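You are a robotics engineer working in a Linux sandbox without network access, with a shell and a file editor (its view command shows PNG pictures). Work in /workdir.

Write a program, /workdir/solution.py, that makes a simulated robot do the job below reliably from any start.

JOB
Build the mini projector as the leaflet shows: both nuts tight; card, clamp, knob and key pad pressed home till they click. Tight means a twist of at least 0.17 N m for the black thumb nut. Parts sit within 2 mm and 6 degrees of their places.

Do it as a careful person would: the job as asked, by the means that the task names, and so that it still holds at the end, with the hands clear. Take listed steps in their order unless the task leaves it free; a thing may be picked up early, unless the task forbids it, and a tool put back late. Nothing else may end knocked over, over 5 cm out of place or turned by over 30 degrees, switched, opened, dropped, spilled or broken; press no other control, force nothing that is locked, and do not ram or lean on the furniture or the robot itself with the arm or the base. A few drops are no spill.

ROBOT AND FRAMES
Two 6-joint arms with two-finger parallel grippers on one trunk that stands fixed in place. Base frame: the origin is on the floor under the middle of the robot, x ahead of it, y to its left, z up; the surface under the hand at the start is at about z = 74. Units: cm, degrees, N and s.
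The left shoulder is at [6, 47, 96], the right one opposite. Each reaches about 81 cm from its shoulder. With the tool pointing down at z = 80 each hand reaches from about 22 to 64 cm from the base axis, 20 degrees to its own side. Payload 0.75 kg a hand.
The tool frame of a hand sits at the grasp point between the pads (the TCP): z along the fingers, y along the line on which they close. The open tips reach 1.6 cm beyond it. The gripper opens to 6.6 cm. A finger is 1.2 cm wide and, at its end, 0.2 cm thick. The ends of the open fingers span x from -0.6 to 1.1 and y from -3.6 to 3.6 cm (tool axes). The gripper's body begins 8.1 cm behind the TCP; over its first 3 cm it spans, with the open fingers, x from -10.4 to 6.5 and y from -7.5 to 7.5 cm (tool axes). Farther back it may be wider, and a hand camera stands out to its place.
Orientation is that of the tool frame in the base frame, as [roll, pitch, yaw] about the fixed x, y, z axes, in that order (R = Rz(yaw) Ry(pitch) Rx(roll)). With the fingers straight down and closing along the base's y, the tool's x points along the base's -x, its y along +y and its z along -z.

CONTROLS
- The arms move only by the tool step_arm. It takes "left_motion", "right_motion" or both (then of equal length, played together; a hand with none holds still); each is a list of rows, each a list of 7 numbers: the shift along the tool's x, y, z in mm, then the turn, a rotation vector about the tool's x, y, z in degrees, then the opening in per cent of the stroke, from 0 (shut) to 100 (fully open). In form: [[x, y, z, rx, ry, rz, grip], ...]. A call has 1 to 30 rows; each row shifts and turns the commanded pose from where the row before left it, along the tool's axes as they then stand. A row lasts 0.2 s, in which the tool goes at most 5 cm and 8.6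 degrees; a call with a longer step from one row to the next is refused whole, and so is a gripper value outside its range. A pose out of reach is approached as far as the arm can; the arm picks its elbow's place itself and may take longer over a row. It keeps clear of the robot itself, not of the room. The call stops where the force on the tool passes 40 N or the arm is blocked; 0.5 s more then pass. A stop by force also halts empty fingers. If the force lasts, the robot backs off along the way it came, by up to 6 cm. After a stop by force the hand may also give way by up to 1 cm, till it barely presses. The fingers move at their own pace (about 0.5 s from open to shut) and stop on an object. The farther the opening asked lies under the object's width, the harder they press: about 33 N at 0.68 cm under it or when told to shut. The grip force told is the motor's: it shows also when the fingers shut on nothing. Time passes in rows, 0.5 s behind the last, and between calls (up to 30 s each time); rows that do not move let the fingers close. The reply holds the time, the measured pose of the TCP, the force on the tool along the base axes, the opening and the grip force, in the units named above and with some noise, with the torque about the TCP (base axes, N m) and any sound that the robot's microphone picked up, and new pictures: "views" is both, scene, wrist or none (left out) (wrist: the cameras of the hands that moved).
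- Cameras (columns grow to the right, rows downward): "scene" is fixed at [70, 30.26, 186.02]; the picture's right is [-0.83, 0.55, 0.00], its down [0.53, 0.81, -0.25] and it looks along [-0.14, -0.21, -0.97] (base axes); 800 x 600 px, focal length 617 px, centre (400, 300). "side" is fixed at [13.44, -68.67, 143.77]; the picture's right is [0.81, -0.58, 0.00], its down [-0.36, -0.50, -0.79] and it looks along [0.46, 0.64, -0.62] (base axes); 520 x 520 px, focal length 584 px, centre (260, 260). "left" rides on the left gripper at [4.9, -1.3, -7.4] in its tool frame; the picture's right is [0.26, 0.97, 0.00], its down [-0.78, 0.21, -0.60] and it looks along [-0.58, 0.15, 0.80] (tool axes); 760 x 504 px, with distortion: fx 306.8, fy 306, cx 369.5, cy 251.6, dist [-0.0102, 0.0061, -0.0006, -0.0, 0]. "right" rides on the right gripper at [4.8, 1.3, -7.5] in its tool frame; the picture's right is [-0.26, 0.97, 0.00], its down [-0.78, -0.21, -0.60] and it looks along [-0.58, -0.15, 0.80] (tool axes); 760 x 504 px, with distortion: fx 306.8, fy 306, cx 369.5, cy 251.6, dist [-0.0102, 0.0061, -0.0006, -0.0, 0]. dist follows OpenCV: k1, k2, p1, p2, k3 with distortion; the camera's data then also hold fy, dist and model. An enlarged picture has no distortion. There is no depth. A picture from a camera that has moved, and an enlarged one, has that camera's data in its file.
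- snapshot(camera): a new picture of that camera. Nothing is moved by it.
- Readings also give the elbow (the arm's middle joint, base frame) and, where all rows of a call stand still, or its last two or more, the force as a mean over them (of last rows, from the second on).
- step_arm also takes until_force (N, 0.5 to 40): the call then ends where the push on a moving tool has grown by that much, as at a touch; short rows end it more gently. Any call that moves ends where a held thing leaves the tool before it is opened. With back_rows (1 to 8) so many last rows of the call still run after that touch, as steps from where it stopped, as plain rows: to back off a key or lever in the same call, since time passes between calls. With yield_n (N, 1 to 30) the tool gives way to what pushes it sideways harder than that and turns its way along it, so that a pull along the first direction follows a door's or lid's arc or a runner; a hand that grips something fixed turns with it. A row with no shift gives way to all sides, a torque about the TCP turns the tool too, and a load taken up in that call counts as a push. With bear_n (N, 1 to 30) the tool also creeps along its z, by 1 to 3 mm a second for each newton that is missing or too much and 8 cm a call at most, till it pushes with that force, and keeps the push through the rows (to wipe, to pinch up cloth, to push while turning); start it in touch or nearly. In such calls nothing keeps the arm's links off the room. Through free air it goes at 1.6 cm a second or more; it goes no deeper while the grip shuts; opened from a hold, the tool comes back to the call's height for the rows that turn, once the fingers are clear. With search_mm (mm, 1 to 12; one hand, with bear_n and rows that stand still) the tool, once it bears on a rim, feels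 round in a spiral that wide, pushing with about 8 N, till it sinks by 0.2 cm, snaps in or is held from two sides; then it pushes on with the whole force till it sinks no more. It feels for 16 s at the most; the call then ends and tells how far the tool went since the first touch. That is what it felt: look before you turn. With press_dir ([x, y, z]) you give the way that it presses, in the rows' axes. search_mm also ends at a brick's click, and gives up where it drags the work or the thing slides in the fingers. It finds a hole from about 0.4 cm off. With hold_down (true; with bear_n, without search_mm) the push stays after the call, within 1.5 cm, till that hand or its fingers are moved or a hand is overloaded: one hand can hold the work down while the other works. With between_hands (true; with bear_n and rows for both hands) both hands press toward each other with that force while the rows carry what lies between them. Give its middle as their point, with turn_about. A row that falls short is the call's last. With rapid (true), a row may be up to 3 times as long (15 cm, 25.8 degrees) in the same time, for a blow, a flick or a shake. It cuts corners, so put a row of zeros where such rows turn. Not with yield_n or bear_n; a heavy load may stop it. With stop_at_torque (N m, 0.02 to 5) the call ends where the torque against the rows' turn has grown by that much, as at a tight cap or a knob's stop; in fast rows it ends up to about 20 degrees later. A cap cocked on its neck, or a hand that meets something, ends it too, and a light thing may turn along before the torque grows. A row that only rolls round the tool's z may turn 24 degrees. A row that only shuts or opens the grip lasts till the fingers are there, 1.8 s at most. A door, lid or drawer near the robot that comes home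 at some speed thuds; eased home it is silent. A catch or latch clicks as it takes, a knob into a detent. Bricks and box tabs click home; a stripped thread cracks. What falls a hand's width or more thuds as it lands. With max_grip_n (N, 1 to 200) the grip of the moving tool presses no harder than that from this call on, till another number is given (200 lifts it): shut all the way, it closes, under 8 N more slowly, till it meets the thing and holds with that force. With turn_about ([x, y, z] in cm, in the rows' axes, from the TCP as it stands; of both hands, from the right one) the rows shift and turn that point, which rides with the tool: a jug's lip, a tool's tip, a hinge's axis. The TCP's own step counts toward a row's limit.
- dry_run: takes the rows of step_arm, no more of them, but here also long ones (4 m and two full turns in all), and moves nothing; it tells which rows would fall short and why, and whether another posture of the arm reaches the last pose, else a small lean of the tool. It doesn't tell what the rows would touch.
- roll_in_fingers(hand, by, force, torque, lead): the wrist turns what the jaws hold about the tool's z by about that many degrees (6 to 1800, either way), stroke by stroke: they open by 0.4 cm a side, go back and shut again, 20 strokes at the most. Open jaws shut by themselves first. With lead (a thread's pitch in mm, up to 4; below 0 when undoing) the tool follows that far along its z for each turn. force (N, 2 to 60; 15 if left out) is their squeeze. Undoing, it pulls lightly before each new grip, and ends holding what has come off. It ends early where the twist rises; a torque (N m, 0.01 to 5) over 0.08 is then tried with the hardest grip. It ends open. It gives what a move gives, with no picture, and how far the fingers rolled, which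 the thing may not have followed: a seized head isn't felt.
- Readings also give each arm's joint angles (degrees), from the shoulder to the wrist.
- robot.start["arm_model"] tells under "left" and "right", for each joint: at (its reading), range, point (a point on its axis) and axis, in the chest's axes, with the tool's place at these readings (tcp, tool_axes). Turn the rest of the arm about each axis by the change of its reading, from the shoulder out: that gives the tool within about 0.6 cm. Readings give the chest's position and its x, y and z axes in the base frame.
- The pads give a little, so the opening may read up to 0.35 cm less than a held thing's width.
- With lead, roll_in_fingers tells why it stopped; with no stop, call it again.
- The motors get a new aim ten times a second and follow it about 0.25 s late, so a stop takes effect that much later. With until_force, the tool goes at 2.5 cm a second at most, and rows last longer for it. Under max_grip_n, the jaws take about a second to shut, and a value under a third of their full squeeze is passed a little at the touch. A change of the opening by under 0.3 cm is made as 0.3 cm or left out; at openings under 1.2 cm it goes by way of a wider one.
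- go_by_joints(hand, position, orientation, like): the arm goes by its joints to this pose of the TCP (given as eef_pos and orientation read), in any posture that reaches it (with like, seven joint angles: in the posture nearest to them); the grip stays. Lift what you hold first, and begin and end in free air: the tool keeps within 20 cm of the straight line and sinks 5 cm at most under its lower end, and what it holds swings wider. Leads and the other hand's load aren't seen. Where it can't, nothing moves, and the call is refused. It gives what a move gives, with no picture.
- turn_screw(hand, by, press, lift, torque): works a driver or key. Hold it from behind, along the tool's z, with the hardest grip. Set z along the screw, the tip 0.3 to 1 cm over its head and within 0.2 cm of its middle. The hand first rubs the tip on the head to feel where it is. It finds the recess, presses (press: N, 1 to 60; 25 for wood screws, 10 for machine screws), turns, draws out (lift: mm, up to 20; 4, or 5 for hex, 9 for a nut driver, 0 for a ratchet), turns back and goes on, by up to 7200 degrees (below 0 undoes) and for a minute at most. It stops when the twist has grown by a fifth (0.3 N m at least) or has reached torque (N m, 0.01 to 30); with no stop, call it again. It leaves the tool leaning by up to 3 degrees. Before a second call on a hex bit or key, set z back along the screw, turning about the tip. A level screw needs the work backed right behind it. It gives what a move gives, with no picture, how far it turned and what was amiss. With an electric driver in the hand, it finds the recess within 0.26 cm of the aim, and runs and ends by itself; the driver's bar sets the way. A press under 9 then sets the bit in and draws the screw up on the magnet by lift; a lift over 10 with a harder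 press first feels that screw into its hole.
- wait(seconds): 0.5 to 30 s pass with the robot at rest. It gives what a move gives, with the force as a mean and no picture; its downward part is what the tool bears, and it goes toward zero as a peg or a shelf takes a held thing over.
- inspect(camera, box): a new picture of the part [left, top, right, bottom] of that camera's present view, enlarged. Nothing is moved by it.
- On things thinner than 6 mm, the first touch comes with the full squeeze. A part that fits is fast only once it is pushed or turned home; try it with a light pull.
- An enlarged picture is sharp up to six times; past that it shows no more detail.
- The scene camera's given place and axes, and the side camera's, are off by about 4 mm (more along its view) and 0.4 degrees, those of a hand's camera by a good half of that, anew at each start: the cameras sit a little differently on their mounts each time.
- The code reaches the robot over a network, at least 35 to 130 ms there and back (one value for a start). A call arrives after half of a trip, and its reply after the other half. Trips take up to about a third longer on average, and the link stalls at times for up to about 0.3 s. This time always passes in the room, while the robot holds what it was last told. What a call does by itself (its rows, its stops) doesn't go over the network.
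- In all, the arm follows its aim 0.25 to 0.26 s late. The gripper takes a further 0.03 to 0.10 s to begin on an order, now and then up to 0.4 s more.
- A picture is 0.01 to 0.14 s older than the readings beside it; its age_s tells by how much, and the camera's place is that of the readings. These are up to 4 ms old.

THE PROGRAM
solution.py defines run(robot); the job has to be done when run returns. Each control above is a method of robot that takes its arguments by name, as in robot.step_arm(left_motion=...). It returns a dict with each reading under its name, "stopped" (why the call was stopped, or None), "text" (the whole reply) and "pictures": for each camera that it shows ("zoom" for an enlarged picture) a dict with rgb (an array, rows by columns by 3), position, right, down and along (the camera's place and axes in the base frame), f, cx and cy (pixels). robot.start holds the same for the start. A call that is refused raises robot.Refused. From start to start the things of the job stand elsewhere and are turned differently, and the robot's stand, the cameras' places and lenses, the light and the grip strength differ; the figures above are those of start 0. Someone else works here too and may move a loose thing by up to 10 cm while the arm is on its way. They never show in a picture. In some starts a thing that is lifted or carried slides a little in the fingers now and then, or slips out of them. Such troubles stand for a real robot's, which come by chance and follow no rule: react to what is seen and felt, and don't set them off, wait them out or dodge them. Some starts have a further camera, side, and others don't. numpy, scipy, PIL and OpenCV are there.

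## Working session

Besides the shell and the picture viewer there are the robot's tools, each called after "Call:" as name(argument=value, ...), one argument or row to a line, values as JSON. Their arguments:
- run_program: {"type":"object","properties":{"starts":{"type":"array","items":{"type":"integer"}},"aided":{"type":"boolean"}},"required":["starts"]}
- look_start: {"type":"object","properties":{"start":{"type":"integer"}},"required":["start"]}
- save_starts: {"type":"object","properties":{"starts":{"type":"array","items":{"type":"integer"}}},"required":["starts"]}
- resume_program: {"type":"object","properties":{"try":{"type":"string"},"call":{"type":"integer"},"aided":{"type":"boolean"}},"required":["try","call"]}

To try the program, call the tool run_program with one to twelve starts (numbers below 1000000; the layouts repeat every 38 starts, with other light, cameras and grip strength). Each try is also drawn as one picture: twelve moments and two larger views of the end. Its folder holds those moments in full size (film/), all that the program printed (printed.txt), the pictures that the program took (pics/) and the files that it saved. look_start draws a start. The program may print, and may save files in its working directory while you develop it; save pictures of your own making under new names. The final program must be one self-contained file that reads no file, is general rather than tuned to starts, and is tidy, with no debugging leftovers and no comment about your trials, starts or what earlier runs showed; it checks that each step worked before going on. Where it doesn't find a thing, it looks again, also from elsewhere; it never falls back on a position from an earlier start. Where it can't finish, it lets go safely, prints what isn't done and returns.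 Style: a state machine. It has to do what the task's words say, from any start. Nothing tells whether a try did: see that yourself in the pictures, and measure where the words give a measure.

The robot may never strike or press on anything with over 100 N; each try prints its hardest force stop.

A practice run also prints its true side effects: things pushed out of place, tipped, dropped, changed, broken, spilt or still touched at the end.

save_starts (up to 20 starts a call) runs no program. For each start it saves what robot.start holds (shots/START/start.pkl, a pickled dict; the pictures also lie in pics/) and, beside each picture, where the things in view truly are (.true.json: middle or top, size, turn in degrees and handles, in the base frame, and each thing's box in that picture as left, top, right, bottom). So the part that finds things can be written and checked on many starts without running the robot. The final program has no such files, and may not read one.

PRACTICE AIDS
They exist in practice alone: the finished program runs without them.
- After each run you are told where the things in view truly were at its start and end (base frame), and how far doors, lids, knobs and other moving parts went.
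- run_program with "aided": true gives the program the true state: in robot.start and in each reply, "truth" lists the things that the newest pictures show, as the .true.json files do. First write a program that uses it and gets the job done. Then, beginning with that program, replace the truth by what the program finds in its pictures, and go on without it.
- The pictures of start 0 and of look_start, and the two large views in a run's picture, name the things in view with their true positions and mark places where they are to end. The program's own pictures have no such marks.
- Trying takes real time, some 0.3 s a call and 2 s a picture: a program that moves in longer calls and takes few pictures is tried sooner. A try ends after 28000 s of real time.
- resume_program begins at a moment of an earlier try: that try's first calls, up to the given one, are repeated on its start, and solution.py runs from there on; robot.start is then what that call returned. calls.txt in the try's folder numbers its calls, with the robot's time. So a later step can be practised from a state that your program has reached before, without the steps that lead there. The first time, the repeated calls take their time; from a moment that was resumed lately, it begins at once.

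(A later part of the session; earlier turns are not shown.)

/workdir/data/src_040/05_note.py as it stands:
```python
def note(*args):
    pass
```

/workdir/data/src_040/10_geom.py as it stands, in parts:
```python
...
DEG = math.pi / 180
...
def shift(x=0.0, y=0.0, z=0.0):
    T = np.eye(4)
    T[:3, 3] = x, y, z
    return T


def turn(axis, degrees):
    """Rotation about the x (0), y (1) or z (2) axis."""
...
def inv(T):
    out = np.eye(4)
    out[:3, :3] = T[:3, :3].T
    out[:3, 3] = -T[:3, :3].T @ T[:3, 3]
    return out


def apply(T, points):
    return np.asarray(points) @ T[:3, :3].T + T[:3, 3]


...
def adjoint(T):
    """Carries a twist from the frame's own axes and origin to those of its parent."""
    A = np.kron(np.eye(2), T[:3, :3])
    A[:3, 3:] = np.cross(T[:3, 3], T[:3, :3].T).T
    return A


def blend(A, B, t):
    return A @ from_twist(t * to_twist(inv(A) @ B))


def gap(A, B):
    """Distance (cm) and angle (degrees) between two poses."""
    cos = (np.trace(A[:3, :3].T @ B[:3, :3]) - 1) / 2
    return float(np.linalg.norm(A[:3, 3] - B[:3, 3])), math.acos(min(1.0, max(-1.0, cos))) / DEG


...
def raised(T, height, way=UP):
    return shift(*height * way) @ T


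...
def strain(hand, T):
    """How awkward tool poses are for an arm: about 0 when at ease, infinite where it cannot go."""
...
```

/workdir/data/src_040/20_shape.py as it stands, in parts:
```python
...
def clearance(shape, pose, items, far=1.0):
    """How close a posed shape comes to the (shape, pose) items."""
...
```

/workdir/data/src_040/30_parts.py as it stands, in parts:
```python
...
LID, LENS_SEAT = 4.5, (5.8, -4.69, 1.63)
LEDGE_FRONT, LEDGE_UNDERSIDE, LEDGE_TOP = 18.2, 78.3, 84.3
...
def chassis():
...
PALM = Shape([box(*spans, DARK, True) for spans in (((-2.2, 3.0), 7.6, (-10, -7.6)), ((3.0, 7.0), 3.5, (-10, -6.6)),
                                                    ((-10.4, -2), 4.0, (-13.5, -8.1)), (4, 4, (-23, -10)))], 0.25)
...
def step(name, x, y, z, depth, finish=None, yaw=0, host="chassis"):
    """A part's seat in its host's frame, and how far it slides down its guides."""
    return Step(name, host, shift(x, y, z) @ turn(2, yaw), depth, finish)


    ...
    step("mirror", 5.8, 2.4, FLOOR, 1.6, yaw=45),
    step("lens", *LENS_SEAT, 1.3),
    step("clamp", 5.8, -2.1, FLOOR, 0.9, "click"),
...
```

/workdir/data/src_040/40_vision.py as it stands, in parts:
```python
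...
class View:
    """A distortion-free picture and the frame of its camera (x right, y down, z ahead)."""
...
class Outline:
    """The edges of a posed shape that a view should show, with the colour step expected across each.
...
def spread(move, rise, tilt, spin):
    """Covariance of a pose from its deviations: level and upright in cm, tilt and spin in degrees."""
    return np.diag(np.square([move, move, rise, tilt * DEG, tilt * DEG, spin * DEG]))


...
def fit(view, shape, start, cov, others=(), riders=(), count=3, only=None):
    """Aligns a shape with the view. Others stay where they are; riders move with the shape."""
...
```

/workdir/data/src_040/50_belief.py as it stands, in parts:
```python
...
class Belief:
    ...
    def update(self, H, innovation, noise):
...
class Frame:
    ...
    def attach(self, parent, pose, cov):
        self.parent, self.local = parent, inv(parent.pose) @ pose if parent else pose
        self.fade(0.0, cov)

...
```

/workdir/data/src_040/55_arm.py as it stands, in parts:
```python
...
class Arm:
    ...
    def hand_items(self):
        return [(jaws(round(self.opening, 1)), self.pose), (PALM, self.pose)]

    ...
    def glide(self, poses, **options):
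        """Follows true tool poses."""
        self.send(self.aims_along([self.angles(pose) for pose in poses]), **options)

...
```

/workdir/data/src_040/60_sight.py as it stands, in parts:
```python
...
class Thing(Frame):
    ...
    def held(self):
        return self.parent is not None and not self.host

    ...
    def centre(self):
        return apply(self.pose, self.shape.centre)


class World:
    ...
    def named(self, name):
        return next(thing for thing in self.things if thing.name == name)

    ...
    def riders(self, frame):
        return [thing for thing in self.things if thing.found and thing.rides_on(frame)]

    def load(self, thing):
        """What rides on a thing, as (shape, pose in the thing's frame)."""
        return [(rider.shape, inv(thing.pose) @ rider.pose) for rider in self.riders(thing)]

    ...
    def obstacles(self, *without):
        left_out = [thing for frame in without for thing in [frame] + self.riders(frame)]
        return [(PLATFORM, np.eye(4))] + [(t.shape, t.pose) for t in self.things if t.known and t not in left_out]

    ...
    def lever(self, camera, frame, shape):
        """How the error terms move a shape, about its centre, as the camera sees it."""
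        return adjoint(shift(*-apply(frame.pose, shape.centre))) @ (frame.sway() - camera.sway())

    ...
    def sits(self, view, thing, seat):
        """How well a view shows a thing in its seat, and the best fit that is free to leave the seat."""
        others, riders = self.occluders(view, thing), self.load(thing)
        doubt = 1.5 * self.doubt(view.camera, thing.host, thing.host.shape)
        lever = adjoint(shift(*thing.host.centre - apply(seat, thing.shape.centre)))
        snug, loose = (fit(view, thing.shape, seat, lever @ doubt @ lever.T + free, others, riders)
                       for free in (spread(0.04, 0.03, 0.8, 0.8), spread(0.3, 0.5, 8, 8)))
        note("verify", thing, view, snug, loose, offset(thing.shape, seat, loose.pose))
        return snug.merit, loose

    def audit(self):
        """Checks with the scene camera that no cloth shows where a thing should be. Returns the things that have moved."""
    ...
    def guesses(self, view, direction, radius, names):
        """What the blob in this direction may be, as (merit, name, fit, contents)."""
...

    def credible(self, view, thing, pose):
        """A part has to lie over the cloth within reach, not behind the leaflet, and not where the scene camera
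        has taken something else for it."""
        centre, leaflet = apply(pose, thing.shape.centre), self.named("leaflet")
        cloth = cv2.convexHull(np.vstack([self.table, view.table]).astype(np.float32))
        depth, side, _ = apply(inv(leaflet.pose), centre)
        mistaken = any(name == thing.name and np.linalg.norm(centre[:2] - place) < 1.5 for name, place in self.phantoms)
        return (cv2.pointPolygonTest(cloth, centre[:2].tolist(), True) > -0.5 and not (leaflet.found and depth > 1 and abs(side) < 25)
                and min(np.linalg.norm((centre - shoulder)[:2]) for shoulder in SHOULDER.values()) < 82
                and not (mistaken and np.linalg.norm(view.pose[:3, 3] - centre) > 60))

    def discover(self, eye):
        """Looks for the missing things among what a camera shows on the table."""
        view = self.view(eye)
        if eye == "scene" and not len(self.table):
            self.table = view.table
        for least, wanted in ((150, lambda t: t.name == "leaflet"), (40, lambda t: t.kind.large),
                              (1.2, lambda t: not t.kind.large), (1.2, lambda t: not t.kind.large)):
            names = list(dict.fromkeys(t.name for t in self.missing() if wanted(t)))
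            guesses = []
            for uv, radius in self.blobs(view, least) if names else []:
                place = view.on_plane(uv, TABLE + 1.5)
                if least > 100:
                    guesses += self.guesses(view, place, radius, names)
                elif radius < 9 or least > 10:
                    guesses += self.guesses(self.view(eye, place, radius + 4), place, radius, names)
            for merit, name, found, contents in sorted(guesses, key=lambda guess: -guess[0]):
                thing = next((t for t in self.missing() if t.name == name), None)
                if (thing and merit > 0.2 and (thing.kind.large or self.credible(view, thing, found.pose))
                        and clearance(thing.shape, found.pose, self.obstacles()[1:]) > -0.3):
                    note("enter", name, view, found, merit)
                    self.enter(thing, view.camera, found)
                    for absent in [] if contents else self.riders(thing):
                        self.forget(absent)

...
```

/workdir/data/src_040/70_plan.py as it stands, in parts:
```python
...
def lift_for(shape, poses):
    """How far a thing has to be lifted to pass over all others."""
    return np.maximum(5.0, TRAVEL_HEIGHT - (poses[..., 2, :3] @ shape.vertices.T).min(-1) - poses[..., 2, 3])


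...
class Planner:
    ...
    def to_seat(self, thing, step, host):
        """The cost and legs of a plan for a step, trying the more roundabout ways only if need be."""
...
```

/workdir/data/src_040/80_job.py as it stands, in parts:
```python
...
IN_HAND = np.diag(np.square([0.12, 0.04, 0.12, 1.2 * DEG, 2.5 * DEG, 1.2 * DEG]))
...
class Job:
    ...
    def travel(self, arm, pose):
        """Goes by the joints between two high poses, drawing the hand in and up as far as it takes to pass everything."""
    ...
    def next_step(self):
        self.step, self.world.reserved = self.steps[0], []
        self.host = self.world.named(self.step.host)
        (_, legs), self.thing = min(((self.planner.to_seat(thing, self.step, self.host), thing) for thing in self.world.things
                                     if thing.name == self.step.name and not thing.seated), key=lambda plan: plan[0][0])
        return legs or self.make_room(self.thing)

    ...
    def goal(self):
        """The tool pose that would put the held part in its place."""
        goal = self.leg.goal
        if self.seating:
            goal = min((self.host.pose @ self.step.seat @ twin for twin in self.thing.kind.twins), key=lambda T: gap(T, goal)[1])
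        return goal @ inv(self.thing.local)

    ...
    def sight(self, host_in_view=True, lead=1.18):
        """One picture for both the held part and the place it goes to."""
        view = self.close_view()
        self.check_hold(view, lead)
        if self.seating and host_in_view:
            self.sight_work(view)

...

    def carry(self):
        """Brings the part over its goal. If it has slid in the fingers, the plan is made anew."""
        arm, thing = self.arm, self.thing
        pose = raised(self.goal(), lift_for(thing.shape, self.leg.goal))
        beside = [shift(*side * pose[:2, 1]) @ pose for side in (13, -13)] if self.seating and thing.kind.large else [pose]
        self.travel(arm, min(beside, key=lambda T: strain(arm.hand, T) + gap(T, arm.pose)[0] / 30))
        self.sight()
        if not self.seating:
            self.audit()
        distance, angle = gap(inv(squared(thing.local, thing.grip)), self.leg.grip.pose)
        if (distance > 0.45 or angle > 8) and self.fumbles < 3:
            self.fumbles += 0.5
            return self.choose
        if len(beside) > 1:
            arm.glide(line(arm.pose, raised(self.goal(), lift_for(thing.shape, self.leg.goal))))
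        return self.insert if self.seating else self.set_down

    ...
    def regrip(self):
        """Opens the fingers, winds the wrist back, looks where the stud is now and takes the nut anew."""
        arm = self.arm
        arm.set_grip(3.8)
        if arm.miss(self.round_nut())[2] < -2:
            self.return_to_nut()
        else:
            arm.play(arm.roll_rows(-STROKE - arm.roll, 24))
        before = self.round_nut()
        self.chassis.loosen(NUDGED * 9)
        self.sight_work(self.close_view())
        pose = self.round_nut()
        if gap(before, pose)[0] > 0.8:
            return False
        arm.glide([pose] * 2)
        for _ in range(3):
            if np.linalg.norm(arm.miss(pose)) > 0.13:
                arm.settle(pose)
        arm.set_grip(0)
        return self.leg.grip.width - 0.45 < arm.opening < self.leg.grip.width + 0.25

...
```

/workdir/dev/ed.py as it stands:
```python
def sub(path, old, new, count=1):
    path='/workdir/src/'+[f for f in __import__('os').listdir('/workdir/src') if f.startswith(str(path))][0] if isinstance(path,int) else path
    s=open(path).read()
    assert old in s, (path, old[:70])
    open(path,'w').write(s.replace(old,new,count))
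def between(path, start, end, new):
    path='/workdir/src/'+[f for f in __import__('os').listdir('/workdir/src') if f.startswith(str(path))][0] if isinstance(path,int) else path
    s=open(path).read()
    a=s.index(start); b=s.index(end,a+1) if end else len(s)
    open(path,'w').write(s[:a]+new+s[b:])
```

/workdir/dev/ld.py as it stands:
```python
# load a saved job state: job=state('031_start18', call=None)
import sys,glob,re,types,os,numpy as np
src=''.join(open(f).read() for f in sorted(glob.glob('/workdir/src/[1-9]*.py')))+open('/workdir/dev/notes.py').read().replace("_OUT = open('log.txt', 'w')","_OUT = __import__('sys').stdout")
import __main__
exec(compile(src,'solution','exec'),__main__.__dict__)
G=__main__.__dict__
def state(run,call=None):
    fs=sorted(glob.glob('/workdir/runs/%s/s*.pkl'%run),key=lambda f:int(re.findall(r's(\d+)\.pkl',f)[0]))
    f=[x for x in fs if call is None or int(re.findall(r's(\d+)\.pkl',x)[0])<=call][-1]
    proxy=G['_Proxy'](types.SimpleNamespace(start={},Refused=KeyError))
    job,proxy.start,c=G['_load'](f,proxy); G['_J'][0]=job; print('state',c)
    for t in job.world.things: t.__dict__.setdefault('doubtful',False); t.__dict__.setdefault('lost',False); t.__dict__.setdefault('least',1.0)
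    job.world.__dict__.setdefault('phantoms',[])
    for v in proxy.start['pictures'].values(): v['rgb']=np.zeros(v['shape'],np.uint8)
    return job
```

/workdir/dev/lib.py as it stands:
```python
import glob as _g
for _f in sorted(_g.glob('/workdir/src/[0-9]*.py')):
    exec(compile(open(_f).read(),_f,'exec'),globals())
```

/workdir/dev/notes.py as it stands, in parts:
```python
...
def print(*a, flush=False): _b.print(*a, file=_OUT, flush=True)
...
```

```bash
cd /workdir/dev && export OMP_NUM_THREADS=1 OPENBLAS_NUM_THREADS=1 && python - <<'E'
from ed import *
sub(30,'step("lens", *LENS_SEAT, 1.3)','step("lens", *LENS_SEAT, 0.8)')
sub(80,'''        beside = [shift(*side * pose[:2, 1]) @ pose for side in (13, -13)] if self.seating and thing.kind.large else [pose]
        self.travel(arm, min(beside, key=lambda T: strain(arm.hand, T) + gap(T, arm.pose)[0] / 30))
''','''        blinds = self.seating and thing.kind.large
        self.travel(arm, self.beside(pose) if blinds else pose)
''')
sub(80,'''        if len(beside) > 1:
''','''        if blinds:
''')
sub(80,'''    def carry(self):
''','''    def beside(self, pose):
        """A pose near this one from which the hand's camera sees the chassis past the large part that is held."""
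        arm, world = self.arm, self.world
        riding = [(shape, inv(arm.pose) @ T) for shape, T in arm.hand_items() + [(self.thing.shape, self.thing.pose)]]
        standing = world.obstacles(self.thing, self.chassis) + [(t.shape, t.pose) for t in world.riders(self.chassis)]

        def cost(T):
            view = View(self.robot.start["pictures"][arm.hand], types.SimpleNamespace(pose=T @ arm.mount))
            edges = Outline(view, self.chassis.shape, self.chassis.pose, standing + [(shape, T @ local) for shape, local in riding], 400)
            note("beside", T[:3, 3] - pose[:3, 3], len(edges.uv), float(strain(arm.hand, T)))
            return strain(arm.hand, T) + gap(T, arm.pose)[0] / 30 + 600 / (10 + len(edges.uv))

        return min((turn(2, bearing) @ shift(distance) @ turn(2, -bearing) @ pose for bearing in range(0, 360, 30) for distance in (13, 17)), key=cost)

    def carry(self):
''')
sub(80,'''        arm.glide([pose] * 2)
        for _ in range(3):''','''        arm.glide([pose] * 2)
        for _ in range(6):''')
E
cat > t_beside.py <<'E'
import sys
from ld import *
import ld
globals().update(ld.G)
for run in sys.argv[1:]:
    import re,glob
    txt=open('/workdir/runs/%s/log.txt'%run).read().split('\n')
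    k=[i for i,l in enumerate(txt) if l.startswith('   plan cover') and '->(' in l]
    k=[i for i in k if '+' not in txt[i]][0]
    c=int(re.findall(r' c(\d+)',[l for l in txt[:k] if l.startswith('CHOOSE')][-1])[0])
    job=state(run,c)
    legs=job.next_step(); job.leg=leg=legs[0]; arm=job.arm=job.arms[leg.hand]; t=job.thing
    if not t.held:
        t.attach(arm.tool, arm.pose@inv(leg.grip.pose), IN_HAND); arm.opening=1.3
    pose=raised(job.goal(), lift_for(t.shape, leg.goal))
    print(run, txt[k], 'tool y', pose[:2,1].round(2), 'x', pose[:2,0].round(2))
    T=job.beside(pose); print('  =>', (T[:3,3]-pose[:3,3]).round(1))
E
python t_beside.py 040_start83 040_start87 040_start76 | cut -c1-150
```

```text
state 638
040_start83    plan cover right w1.3 lean25->(37,4)25 tool y [-1.   -0.01] x [ 0.01 -0.91]
   beside [13.00 0.00 0.00] 95 inf
   beside [17.00 0.00 0.00] 87 inf
   beside [11.26 6.50 0.00] 0 inf
   beside [14.72 8.50 0.00] 0 inf
   beside [6.50 11.26 0.00] 0 inf
   beside [8.50 14.72 0.00] 0 inf
   beside [0.00 13.00 0.00] 0 inf
   beside [0.00 17.00 0.00] 0 inf
   beside [-6.50 11.26 0.00] 0 inf
   beside [-8.50 14.72 0.00] 0 inf
   beside [-11.26 6.50 0.00] 0 0.51
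   beside [-14.72 8.50 0.00] 7 0.53
   beside [-13.00 0.00 0.00] 11 0.50
   beside [-17.00 0.00 0.00] 45 0.50
   beside [-11.26 -6.50 0.00] 12 0.50
   beside [-14.72 -8.50 0.00] 45 0.50
   beside [-6.50 -11.26 0.00] 0 0.50
   beside [-8.50 -14.72 0.00] 9 0.50
   beside [0.00 -13.00 0.00] 0 0.50
   beside [0.00 -17.00 0.00] 0 0.50
   beside [6.50 -11.26 0.00] 0 0.50
   beside [8.50 -14.72 0.00] 30 0.50
   beside [11.26 -6.50 0.00] 62 0.93
   beside [14.72 -8.50 0.00] 75 2.08
  => [14.7 -8.5  0. ]
state 417
040_start87    plan cover right w1.3~ lean15->(56,-28)15 tool y [ 0.97 -0.  ] x [0. 1.]
   beside [13.00 0.00 0.00] 0 inf
   beside [17.00 0.00 0.00] 0 inf
   beside [11.26 6.50 0.00] 0 inf
   beside [14.72 8.50 0.00] 0 inf
   beside [6.50 11.26 0.00] 0 inf
   beside [8.50 14.72 0.00] 0 inf
   beside [0.00 13.00 0.00] 0 0.29
   beside [0.00 17.00 0.00] 0 1.41
   beside [-6.50 11.26 0.00] 0 0.19
   beside [-8.50 14.72 0.00] 0 0.20
   beside [-11.26 6.50 0.00] 0 0.19
   beside [-14.72 8.50 0.00] 0 0.22
   beside [-13.00 0.00 0.00] 0 0.18
   beside [-17.00 0.00 0.00] 0 0.18
   beside [-11.26 -6.50 0.00] 0 0.18
   beside [-14.72 -8.50 0.00] 0 0.18
   beside [-6.50 -11.26 0.00] 0 0.18
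   beside [-8.50 -14.72 0.00] 0 0.18
   beside [0.00 -13.00 0.00] 0 0.18
   beside [0.00 -17.00 0.00] 0 0.18
   beside [6.50 -11.26 0.00] 0 0.18
   beside [8.50 -14.72 0.00] 0 0.19
   beside [11.26 -6.50 0.00] 0 1.46
   beside [14.72 -8.50 0.00] 0 inf
  => [-8.5 14.7  0. ]
state 476
040_start76    plan cover right w1.3 lean25->(38,8)25 tool y [ 0.5  -0.87] x [0.79 0.45]
   beside [13.00 0.00 0.00] 42 inf
   beside [17.00 0.00 0.00] 52 inf
   beside [11.26 6.50 0.00] 16 inf
   beside [14.72 8.50 0.00] 51 inf
   beside [6.50 11.26 0.00] 19 inf
   beside [8.50 14.72 0.00] 0 inf
   beside [0.00 13.00 0.00] 62 inf
   beside [0.00 17.00 0.00] 137 inf
   beside [-6.50 11.26 0.00] 163 inf
   beside [-8.50 14.72 0.00] 289 inf
   beside [-11.26 6.50 0.00] 146 4.00
   beside [-14.72 8.50 0.00] 284 inf
   beside [-13.00 0.00 0.00] 72 0.50
   beside [-17.00 0.00 0.00] 92 0.50
   beside [-11.26 -6.50 0.00] 0 0.50
   beside [-14.72 -8.50 0.00] 0 0.50
   beside [-6.50 -11.26 0.00] 0 0.50
   beside [-8.50 -14.72 0.00] 52 0.50
   beside [0.00 -13.00 0.00] 97 0.56
   beside [0.00 -17.00 0.00] 160 0.58
   beside [6.50 -11.26 0.00] 105 0.67
   beside [8.50 -14.72 0.00] 136 0.76
   beside [11.26 -6.50 0.00] 76 1.21
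   beside [14.72 -8.50 0.00] 81 1.74
  => [  0. -17.   0.]
```

```bash
cd /workdir/dev && export OMP_NUM_THREADS=1 OPENBLAS_NUM_THREADS=1 && python - <<'E'
from ed import *
between(80,'    def beside(self, pose):','    def carry(self):','''    def shown(self, pose):
        """How many of the chassis's edges the camera would see, from this tool pose, past the hand and its load."""
        arm, world, motion = self.arm, self.world, pose @ inv(self.arm.pose)
        view = View(self.robot.start["pictures"][arm.hand], types.SimpleNamespace(pose=pose @ arm.mount))
        others = [(shape, motion @ T) for shape, T in arm.hand_items() + [(self.thing.shape, self.thing.pose)]]
        others += world.obstacles(self.thing, self.chassis) + [(t.shape, t.pose) for t in world.riders(self.chassis)]
        return len(Outline(view, self.chassis.shape, self.chassis.pose, others, 400).uv)

    def beside(self, pose):
        """A pose near this one from which a large part in the hand does not hide the chassis."""
        poses = [shift(distance * math.cos(bearing), distance * math.sin(bearing), rise) @ pose
                 for bearing in np.arange(0, 360, 30) * DEG for distance in (13, 18) for rise in (0, 5)]
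        return min(poses, key=lambda T: strain(self.arm.hand, T) + gap(T, pose)[0] / 5 + 600 / (10 + self.shown(T)))

''')
sub(80,'''        self.sight()
        if not self.seating:
            self.audit()
''','''        self.sight(not blinds or self.shown(arm.pose) > 30)
        if blinds or not self.seating:
            self.audit()
''')
E
cat > t_beside.py <<'E'
import sys
from ld import *
import ld
globals().update(ld.G)
for run in sys.argv[1:]:
    import re,glob
    txt=open('/workdir/runs/%s/log.txt'%run).read().split('\n')
    k=[i for i,l in enumerate(txt) if l.startswith('   plan cover') and '->(' in l]
    k=[i for i in k if '+' not in txt[i]][-1]
    c=int(re.findall(r' c(\d+)',[l for l in txt[:k] if l.startswith('CHOOSE')][-1])[0])
    job=state(run,c)
    job.step=job.steps[0]; job.host=job.chassis; job.thing=t=job.world.named('cover')
    legs=job.planner.to_seat(t,job.step,job.host)[1]; job.leg=leg=legs[0]; arm=job.arm=job.arms[leg.hand]
    if not t.held:
        t.attach(arm.tool, arm.pose@inv(leg.grip.pose), IN_HAND); arm.opening=1.3
    pose=raised(job.goal(), lift_for(t.shape, leg.goal))
    t0=_t.time();T=job.beside(pose); print(run, txt[k], leg.final,'  =>', (T[:3,3]-pose[:3,3]).round(1), job.shown(T), '%.2f'%strain(arm.hand,T), '%.1fs'%(_t.time()-t0))
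E
python t_beside.py 040_start{76,77,78,79,80,81,82,83,84,85,86,87} | grep -v ^state | cut -c1-150
```

```text
040_start76    plan cover right w1.3 lean25->(38,8)25 True   => [  9.  -15.6   5. ] 170 0.83 1.1s
040_start77    plan cover right w1.3 lean45->(32,19)45 True   => [-18.   0.   0.] 209 1.78 0.9s
040_start78    plan cover right w1.3 lean25->(33,11)25 True   => [-15.6  -9.    0. ] 288 0.84 0.9s
040_start79    plan cover right w1.3 lean37->(39,13)37 True   => [-15.6  -9.    0. ] 262 1.12 0.8s
040_start80    plan cover right w1.3 lean12->(33,4)12 True   => [  9.  -15.6   0. ] 248 0.11 0.6s
040_start81    plan cover left w1.3 lean4->(34,2)0 True   => [-9.  15.6  0. ] 216 0.00 0.9s
040_start82    plan cover right w1.3 lean12->(37,4)12 True   => [-13.   0.   0.] 206 0.42 1.5s
040_start83    plan cover right w1.3 lean12->(38,4)12 True   => [-13.   0.   0.] 209 0.39 0.8s
040_start84    plan cover right w1.3 lean12->(36,4)12 True   => [-18.   0.   0.] 109 0.12 1.0s
040_start85    plan cover right w1.3 lean25->(37,8)25 True   => [  0. -18.   0.] 163 0.58 0.8s
040_start86    plan cover right w1.3 lean12->(34,4)12 True   => [  0. -18.   0.] 197 0.12 0.9s
040_start87    plan cover right w1.3 lean1->(32,9)25 True   => [-18.   0.   0.] 99 0.51 0.6s
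```

```bash
cd /workdir/dev && export OMP_NUM_THREADS=1 OPENBLAS_NUM_THREADS=1 && grep -n "TRAVEL_HEIGHT\s*[,=]\|^PLATFORM" -A1 ../src/*.py | head; grep -n "def lift_for" -A6 ../src/*.py; python - <<'E'
from ed import *
sub(80,'''        return min(poses, key=lambda T: strain(self.arm.hand, T) + gap(T, pose)[0] / 5 + 600 / (10 + self.shown(T)))
''','''        clear = [T for T in poses if apply(T @ self.thing.local, self.thing.shape.vertices)[:, 0].min() > LEDGE_FRONT - 5]
        return min(clear + [pose], key=lambda T: strain(self.arm.hand, T) + gap(T, pose)[0] / 5 + 600 / (10 + self.shown(T)))
''')
sub(60,'''        snug, loose = (fit(view, thing.shape, seat, lever @ doubt @ lever.T + free, others, riders)
                       for free in (spread(0.04, 0.03, 0.8, 0.8), spread(0.3, 0.5, 8, 8)))
''','''        foot = adjoint(shift(*-apply(seat, thing.shape.centre)) @ seat)
        play = spread(0.04, 0.03, 0.8, 0.8) + foot @ spread(0, 0, 0 if thing.kind.large else 1.5, 0) @ foot.T
        snug, loose = (fit(view, thing.shape, seat, lever @ doubt @ lever.T + free, others, riders) for free in (play, spread(0.3, 0.5, 8, 8)))
''')
sub(60,'''    def credible(self, view, thing, pose):''','''    def inland(self, view, point):
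        """How far a place is inside the cloth's edge."""
        return cv2.pointPolygonTest(cv2.convexHull(np.vstack([self.table, view.table]).astype(np.float32)), point[:2].tolist(), True)

    def credible(self, view, thing, pose):''')
sub(60,'''        cloth = cv2.convexHull(np.vstack([self.table, view.table]).astype(np.float32))
''','')
sub(60,'''cv2.pointPolygonTest(cloth, centre[:2].tolist(), True) > -0.5''','''self.inland(view, centre) > -0.5''')
sub(60,'''            for merit, name, found, contents in sorted(guesses, key=lambda guess: -guess[0]):
''','''            guesses.sort(key=lambda guess: -guess[0] * np.clip(0.65 + 0.1 * self.inland(view, guess[2].pose[:3, 3]), 0.6, 1))
            for merit, name, found, contents in guesses:
''')
E
python t_beside.py 040_start{76,77,78,79,80,81,82,83,84,85,86,87} | grep -v ^state | cut -c1-150; cat t_survey.py
```

```text
../src/30_parts.py:185:PLATFORM = Shape(platform(), 0.4)
../src/30_parts.py-186-
--
../src/70_plan.py:5:TRAVEL_HEIGHT = TABLE + 9.0
../src/70_plan.py-6-LEANS = (0, 12, 25, 37, 45, 52, 65, 78)
../src/70_plan.py:47:def lift_for(shape, poses):
../src/70_plan.py-48-    """How far a thing has to be lifted to pass over all others."""
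../src/70_plan.py-49-    return np.maximum(5.0, TRAVEL_HEIGHT - (poses[..., 2, :3] @ shape.vertices.T).min(-1) - poses[..., 2, 3])
../src/70_plan.py-50-
../src/70_plan.py-51-
../src/70_plan.py-52-def way_out(tool):
../src/70_plan.py-53-    """The steepest way up that runs along the fingers' faces; from under the ledge, the way along the fingers."""
040_start76    plan cover right w1.3 lean25->(38,8)25 True   => [  9.  -15.6   5. ] 170 0.83 0.7s
040_start77    plan cover right w1.3 lean45->(32,19)45 True   => [-11.3  -6.5   0. ] 96 1.63 0.7s
040_start78    plan cover right w1.3 lean25->(33,11)25 True   => [-13.   0.   0.] 184 0.90 0.8s
040_start79    plan cover right w1.3 lean37->(39,13)37 True   => [-15.6  -9.    0. ] 262 1.12 0.9s
040_start80    plan cover right w1.3 lean12->(33,4)12 True   => [  9.  -15.6   0. ] 248 0.11 0.4s
040_start81    plan cover left w1.3 lean4->(34,2)0 True   => [-9.  15.6  0. ] 216 0.00 0.7s
040_start82    plan cover right w1.3 lean12->(37,4)12 True   => [-13.   0.   0.] 206 0.42 0.8s
040_start83    plan cover right w1.3 lean12->(38,4)12 True   => [-13.   0.   0.] 209 0.39 0.8s
040_start84    plan cover right w1.3 lean12->(36,4)12 True   => [  9.  -15.6   0. ] 98 0.12 0.6s
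040_start85    plan cover right w1.3 lean25->(37,8)25 True   => [  0. -18.   0.] 163 0.58 0.7s
040_start86    plan cover right w1.3 lean12->(34,4)12 True   => [  0. -18.   0.] 197 0.12 0.6s
040_start87    plan cover right w1.3 lean1->(32,9)25 True   => [15.6 -9.   0. ] 72 0.90 0.5s
from fake import *
import lib,sys,time
NAMES={'projector chassis':'chassis','finned lamp block':'lamp','reflector funnel':'funnel','grooved lens plate':'white plate','orange heat filter':'orange plate','blue picture panel':'blue plate','green framed mirror':'mirror','cooling fan':'fan','green main board':'board','speaker':'speaker','projector lens':'lens','white projector cover':'cover','red driver card':'card','yellow lens clamp':'clamp','black thumb nut':'nut'}
LOG=[]
lib.note=lambda *a:LOG.append(a[:2]+a[3:])
def check(w,s):
    out=[]
    for t in things(s):
        c=[x for x in w.things if x.name==NAMES[t['name']] and x.known]
        if not c: continue
        x=min(c,key=lambda x:np.linalg.norm(x.centre-t['centre'])); e=np.linalg.norm(x.centre-t['centre']); per=360/(len(x.kind.twins) if x.name!='lens' else 1)
        a=(heading(x.pose)-t['yaw']+per/2)%per-per/2
        if e>1.2 or (abs(a)>6 and x.name!='nut'): out.append('%s %.1f %.0f'%(x.name,e,a))
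    return out
if __name__=='__main__':
  ims=[]
  for s in map(int,sys.argv[1].split(',')):
    r=Fake(s); w=World(r); LOG.clear()
    for h in HANDS: w.arms[h].follow(r.q[h])
    t=time.time(); w.discover('scene'); print(s,'%.1fs'%(time.time()-t),r.n,'missing',[t.name for t in w.missing()],'bad',check(w,s))
    print('  ',' '.join('%s %.2f'%(a[1],a[3]) for a in LOG if a[0]=='enter'))
    if len(sys.argv)>2:
        for a in LOG:
            if a[0]=='guess' and a[2].merit>.2: print('    ',a[1],a[2].pose[:2,3].round(0),round(heading(a[2].pose)),'%.2f %.2f %.2f'%(a[2].merit,a[3],a[4]))
    v=w.view('scene'); im=gam(v.rgb)
    for t in w.things:
        if t.known: overlay(v,t.shape,t.pose,im=im)
    ims.append(im)
  sheet(ims,2)
```

```bash
cd /workdir/dev && export OMP_NUM_THREADS=1 OPENBLAS_NUM_THREADS=1 && grep -n "def clearance" -A22 ../src/20_shape.py; python - <<'E'
from ed import *
between(80,'''        poses = [shift(distance * math.cos(bearing)''','''    def carry(self):''','''        thing, obstacles = self.thing, self.world.obstacles(self.thing)

        def cost(T):
            way = [blend(T, pose, share) for share in (0, 0.3, 0.6)]
            room = min(clearance(shape, B @ local, obstacles, 2) for B in way for shape, local in ((thing.shape, thing.local), (PALM, np.eye(4))))
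            return strain(self.arm.hand, T) + gap(T, pose)[0] / 5 + 600 / (10 + self.shown(T)) + 100 * (room < 1.2)

        return min([pose] + [shift(distance * math.cos(bearing), distance * math.sin(bearing), rise) @ pose
                             for bearing in np.arange(0, 360, 30) * DEG for distance in (13, 18) for rise in (1, 6)], key=cost)

''')
E
python t_beside.py 040_start{76,77,78,79,80,81,82,83,84,85,86,87} | grep -v ^state | cut -c1-150; python t_survey.py 4,7,12,18 
```

```text
101:def clearance(shape, pose, items, far=1.0):
102-    """How close a posed shape comes to the (shape, pose) items."""
103-    centre = apply(pose, shape.centre)
104-    for other, place in items:
105-        if np.linalg.norm(apply(place, other.centre) - centre) < shape.radius + other.radius + far:
106-            T = inv(place) @ pose
107-            far = min(far, other.distance(apply(T, shape.wire), max(far, 0)), shape.distance(apply(inv(T), other.wire), max(far, 0)))
108-    return far
040_start76    plan cover right w1.3 lean25->(38,8)25 True   => [  0. -18.   1.] 152 0.60 1.1s
040_start77    plan cover right w1.3 lean45->(32,19)45 True   => [ -9.  -15.6   6. ] 64 1.64 1.2s
040_start78    plan cover right w1.3 lean25->(33,11)25 True   => [-15.6  -9.    6. ] 221 0.90 1.1s
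040_start79    plan cover right w1.3 lean37->(39,13)37 True   => [-18.   0.   6.] 211 1.32 1.2s
040_start80    plan cover right w1.3 lean12->(33,4)12 True   => [  9.  -15.6   1. ] 226 0.11 1.2s
040_start81    plan cover left w1.3 lean4->(34,2)0 True   => [ 0. 18.  1.] 172 0.01 1.0s
040_start82    plan cover right w1.3 lean12->(37,4)12 True   => [-18.   0.   6.] 310 0.57 1.0s
040_start83    plan cover right w1.3 lean12->(38,4)12 True   => [-18.   0.   6.] 290 0.54 1.0s
040_start84    plan cover right w1.3 lean12->(36,4)12 True   => [11.3 -6.5  1. ] 108 1.91 1.0s
040_start85    plan cover right w1.3 lean25->(37,8)25 True   => [  0. -18.   1.] 175 0.59 1.2s
040_start86    plan cover right w1.3 lean12->(34,4)12 True   => [  0. -18.   1.] 208 0.12 1.2s
040_start87    plan cover right w1.3 lean1->(32,9)25 True   => [11.3 -6.5  1. ] 65 0.63 1.0sTraceback (most recent call last):
  File "/workdir/dev/t_survey.py", line 18, in <module>
    r=Fake(s); w=World(r); LOG.clear()
  File "/workdir/dev/fake.py", line 6, in __init__
    d=f'/workdir/data/survey_start{n}'; L=pickle.load(open(d+'/log.pkl','rb')); s.start=L['start']; s.q=L['q']
                                                      ~~~~^^^^^^^^^^^^^^^^^^^
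FileNotFoundError: [Errno 2] No such file or directory: '/workdir/data/survey_start4/log.pkl'
```

View /workdir/start0/pics/000_scene.png

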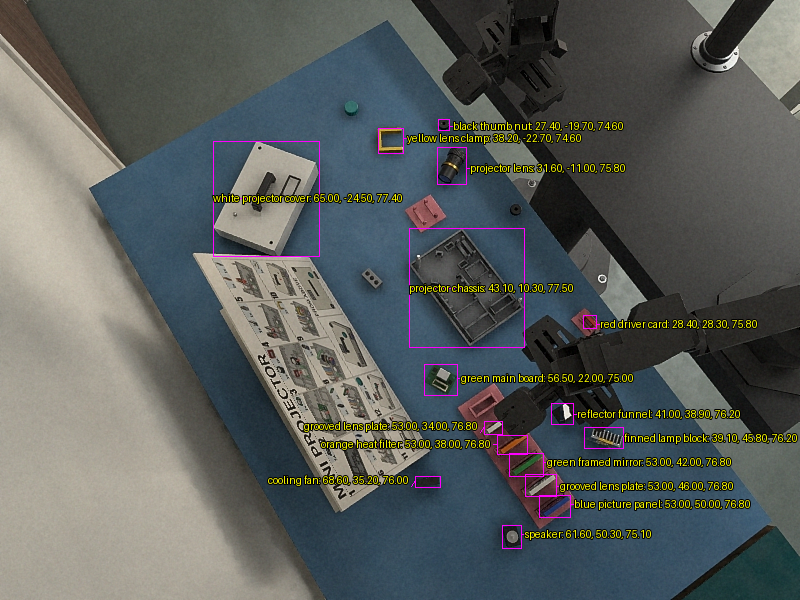

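```bash
cd /workdir/dev && export OMP_NUM_THREADS=1 OPENBLAS_NUM_THREADS=1 && ls ../data | tr '\n' ' '; grep -n "def platform" -A8 ../src/30_parts.py; python t_survey.py 1,3,7
```

```text
cal.pkl cal_start1 cal_start22 cal_start23 chassis_ba.pkl close_start3 fall_0_1907.pkl fall_14_1049.pkl fall_14_1728.pkl fall_14_174.pkl fall_14_948.pkl fall_18_152.pkl fall_18_712.pkl fall_2_1236.pkl fall_2_401.pkl grip_start0 hunt0.pkl hunt1.pkl leaf noise.pkl pairs.pkl rest0.pkl rest1.pkl rest10.pkl rest11.pkl rest12.pkl rest13.pkl rest14.pkl rest15.pkl rest16.pkl rest17.pkl rest18.pkl rest19.pkl rest2.pkl rest20.pkl rest21.pkl rest22.pkl rest23.pkl rest24.pkl rest25.pkl rest26.pkl rest27.pkl rest28.pkl rest29.pkl rest3.pkl rest30.pkl rest31.pkl rest32.pkl rest33.pkl rest34.pkl rest35.pkl rest36.pkl rest37.pkl rest4.pkl rest5.pkl rest6.pkl rest7.pkl rest8.pkl rest9.pkl src_022 src_038 src_040 survey_start1 survey_start21 survey_start26 survey_start3 survey_start31 survey_start7 sweep1 v zoom_start0 zoom_start12 zoom_start21 zoom_start22 zoom_start3 zoom_start9 160:def platform():
161-    """The robot's ledge, which overhangs the table, and the shoulders on it."""
162-    return [box((-20, LEDGE_FRONT), 61.5, (LEDGE_UNDERSIDE, LEDGE_TOP), (60, 60, 62), True)] + [
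163-        disc(7.5, (LEDGE_TOP, 102), DARK, 6, y, 8, True) for y in (47, -47)]
164-
165-
166-def fingers(opening, sweep=0.0):
167-    """The two fingers in the tool frame, with the room they sweep while opening farther."""
168-    def section(side, z, x, outer):
1 17.9s 20 missing [] bad ['clamp 0.5 -90']
   leaflet 0.37 cover 0.62 chassis 0.59 rack 0.58 stand 0.66 keypad 0.56 nut 0.52 lamp 0.48 funnel 0.47 cradle 0.45 knob 0.43 board 0.42 speaker 0.41 nut 0.50 clamp 0.43 fan 0.28 lens 0.33
3 11.2s 20 missing [] bad []
   leaflet 0.42 chassis 0.68 cover 0.66 rack 0.59 stand 0.69 cradle 0.65 keypad 0.61 funnel 0.59 nut 0.57 clamp 0.51 board 0.50 knob 0.46 nut 0.42 lamp 0.41 fan 0.40 speaker 0.39 lens 0.34
7 10.1s 18 missing [] bad []
   leaflet 0.38 chassis 0.66 cover 0.55 rack 0.52 keypad 0.64 stand 0.64 nut 0.59 cradle 0.58 lamp 0.58 clamp 0.56 nut 0.55 funnel 0.51 knob 0.50 board 0.47 speaker 0.41 fan 0.37 lens 0.30
```

```bash
cd /workdir && ./build.sh && wc solution.py && python -c "import ast;ast.parse(open('solution.py').read())" && grep -c "note(" solution.py; cat build.sh
```

```text
2824 solution.py
  2824  17945 147308 solution.py
0
#!/bin/bash
# build.sh            -> final solution (note(...) lines stripped)
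# build.sh dev [code] -> with dev notes (and an extra line of code): DEV_TROUBLES, DEV_SAVE, DEV_VIEWS, DEV_RESUME, DEV_ONLY, DEV_UNTIL, DEV_HOOK
cd /workdir
if [ "$1" = dev ]; then cat src/[1-9]*.py dev/notes.py dev/hooks.py > solution.py; echo "$2" >> solution.py
else cat src/[1-9]*.py | grep -v '^\s*note(' > solution.py; fi
python -c "import ast;ast.parse(open('solution.py').read())" && wc -l solution.py
```

Call:
run_program(
  starts=[88],
)

```text
start 88: the program ran to its end; ended at 1217 s after 746 calls; force stops 0; side effects: none; picture: runs/041_start88/film.png
truly, at the start (base frame, cm): projector chassis middle [51.2, -0.2, 77.5], turned 171.0 degrees; finned lamp block middle [31.7, 32.7, 76.2], turned -96.0 degrees; reflector funnel middle [42.1, 12.2, 76.2], turned 162.0 degrees; grooved lens plate middle [53.4, 27.8, 76.8], turned -77.0 degrees; orange heat filter middle [55.2, 20.0, 76.8], turned -77.0 degrees; blue picture panel middle [52.5, 31.7, 76.8], turned -77.0 degrees; grooved lens plate middle [56.1, 16.1, 76.8], turned -77.0 degrees; green framed mirror middle [54.3, 23.9, 76.8], turned -77.0 degrees; cooling fan middle [37.0, 8.8, 76.0], turned 15.0 degrees; green main board middle [59.0, 38.6, 75.0], turned -175.0 degrees; speaker middle [35.3, 16.2, 75.1], turned 32.0 degrees; projector lens middle [39.7, -25.5, 75.8], turned 81.0 degrees; white projector cover middle [60.8, -31.1, 77.4], turned -41.0 degrees; red driver card middle [29.3, 12.4, 75.8], turned -67.0 degrees; yellow lens clamp middle [35.2, -39.7, 74.6], turned -80.0 degrees; black thumb nut middle [55.7, -12.7, 74.6], turned -150.0 degrees
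truly, at the end (base frame, cm): projector chassis middle [33.7, 3.1, 77.5], turned -179.0 degrees; finned lamp block middle [41.5, 0.8, 77.0], turned -179.0 degrees; reflector funnel middle [38.5, 0.7, 77.0], turned -179.0 degrees; grooved lens plate middle [36.2, 0.7, 77.0], turned -178.0 degrees; orange heat filter middle [34.8, 0.7, 77.0], turned 1.0 degrees; blue picture panel middle [33.4, 0.6, 77.0], turned -179.0 degrees; grooved lens plate middle [32.0, 0.6, 77.0], turned 1.0 degrees; green framed mirror middle [28.0, 0.5, 77.0], turned -134.0 degrees; cooling fan middle [40.2, 6.5, 76.8], turned 1.0 degrees; green main board middle [36.5, 6.6, 76.3], turned -179.0 degrees; speaker middle [32.3, 6.5, 75.9], turned 1.0 degrees; projector lens middle [27.8, 7.6, 77.4], turned -177.0 degrees; white projector cover middle [33.7, 3.1, 79.0], turned -179.0 degrees; red driver card middle [37.0, 5.5, 76.8], turned 1.0 degrees; yellow lens clamp middle [27.9, 5.0, 77.2], turned 1.0 degrees; black thumb nut middle [42.0, 8.3, 80.6], turned -29.0 degrees
the projector is built
```

```bash
cd /workdir && ls runs/041_start88 runs/041_start88/film && cp solution.py data/solution_041.py
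```

```text
runs/041_start88:
calls.txt
film
film.png
pics
printed.txt
solution.py

runs/041_start88/film:
00_0s.png
01_38s.png
02_90s.png
03_134s.png
04_187s.png
05_265s.png
06_422s.png
07_591s.png
08_774s.png
09_906s.png
10_1061s.png
11_1217s.png
```

View /workdir/runs/041_start88/film.png

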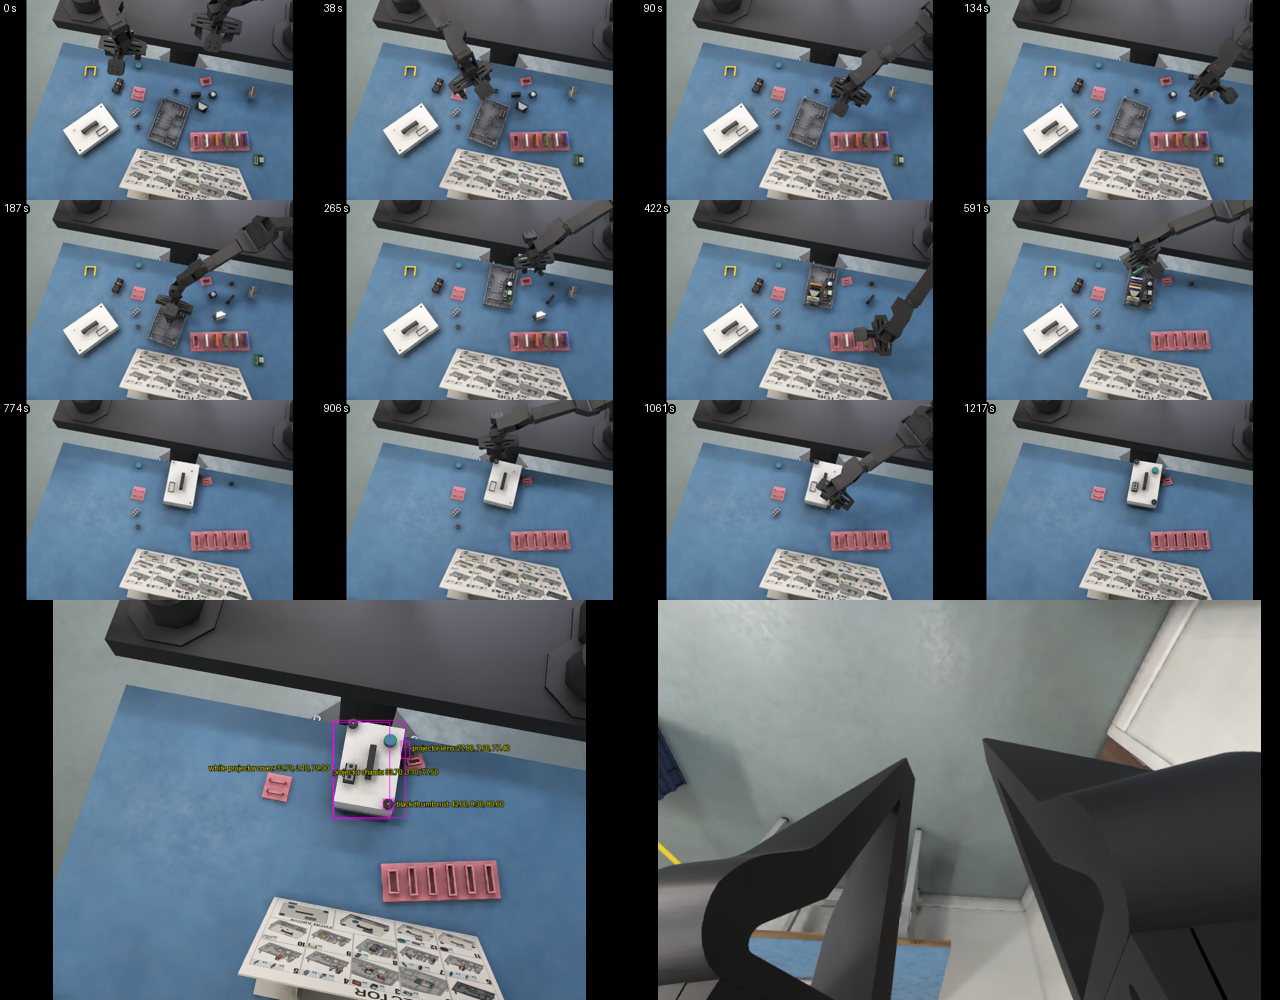

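```bash
cd /workdir && ./build.sh dev "DEV_TROUBLES=14; DEV_SAVE=1; DEV_VIEWS=1"
```

```text
3006 solution.py
```

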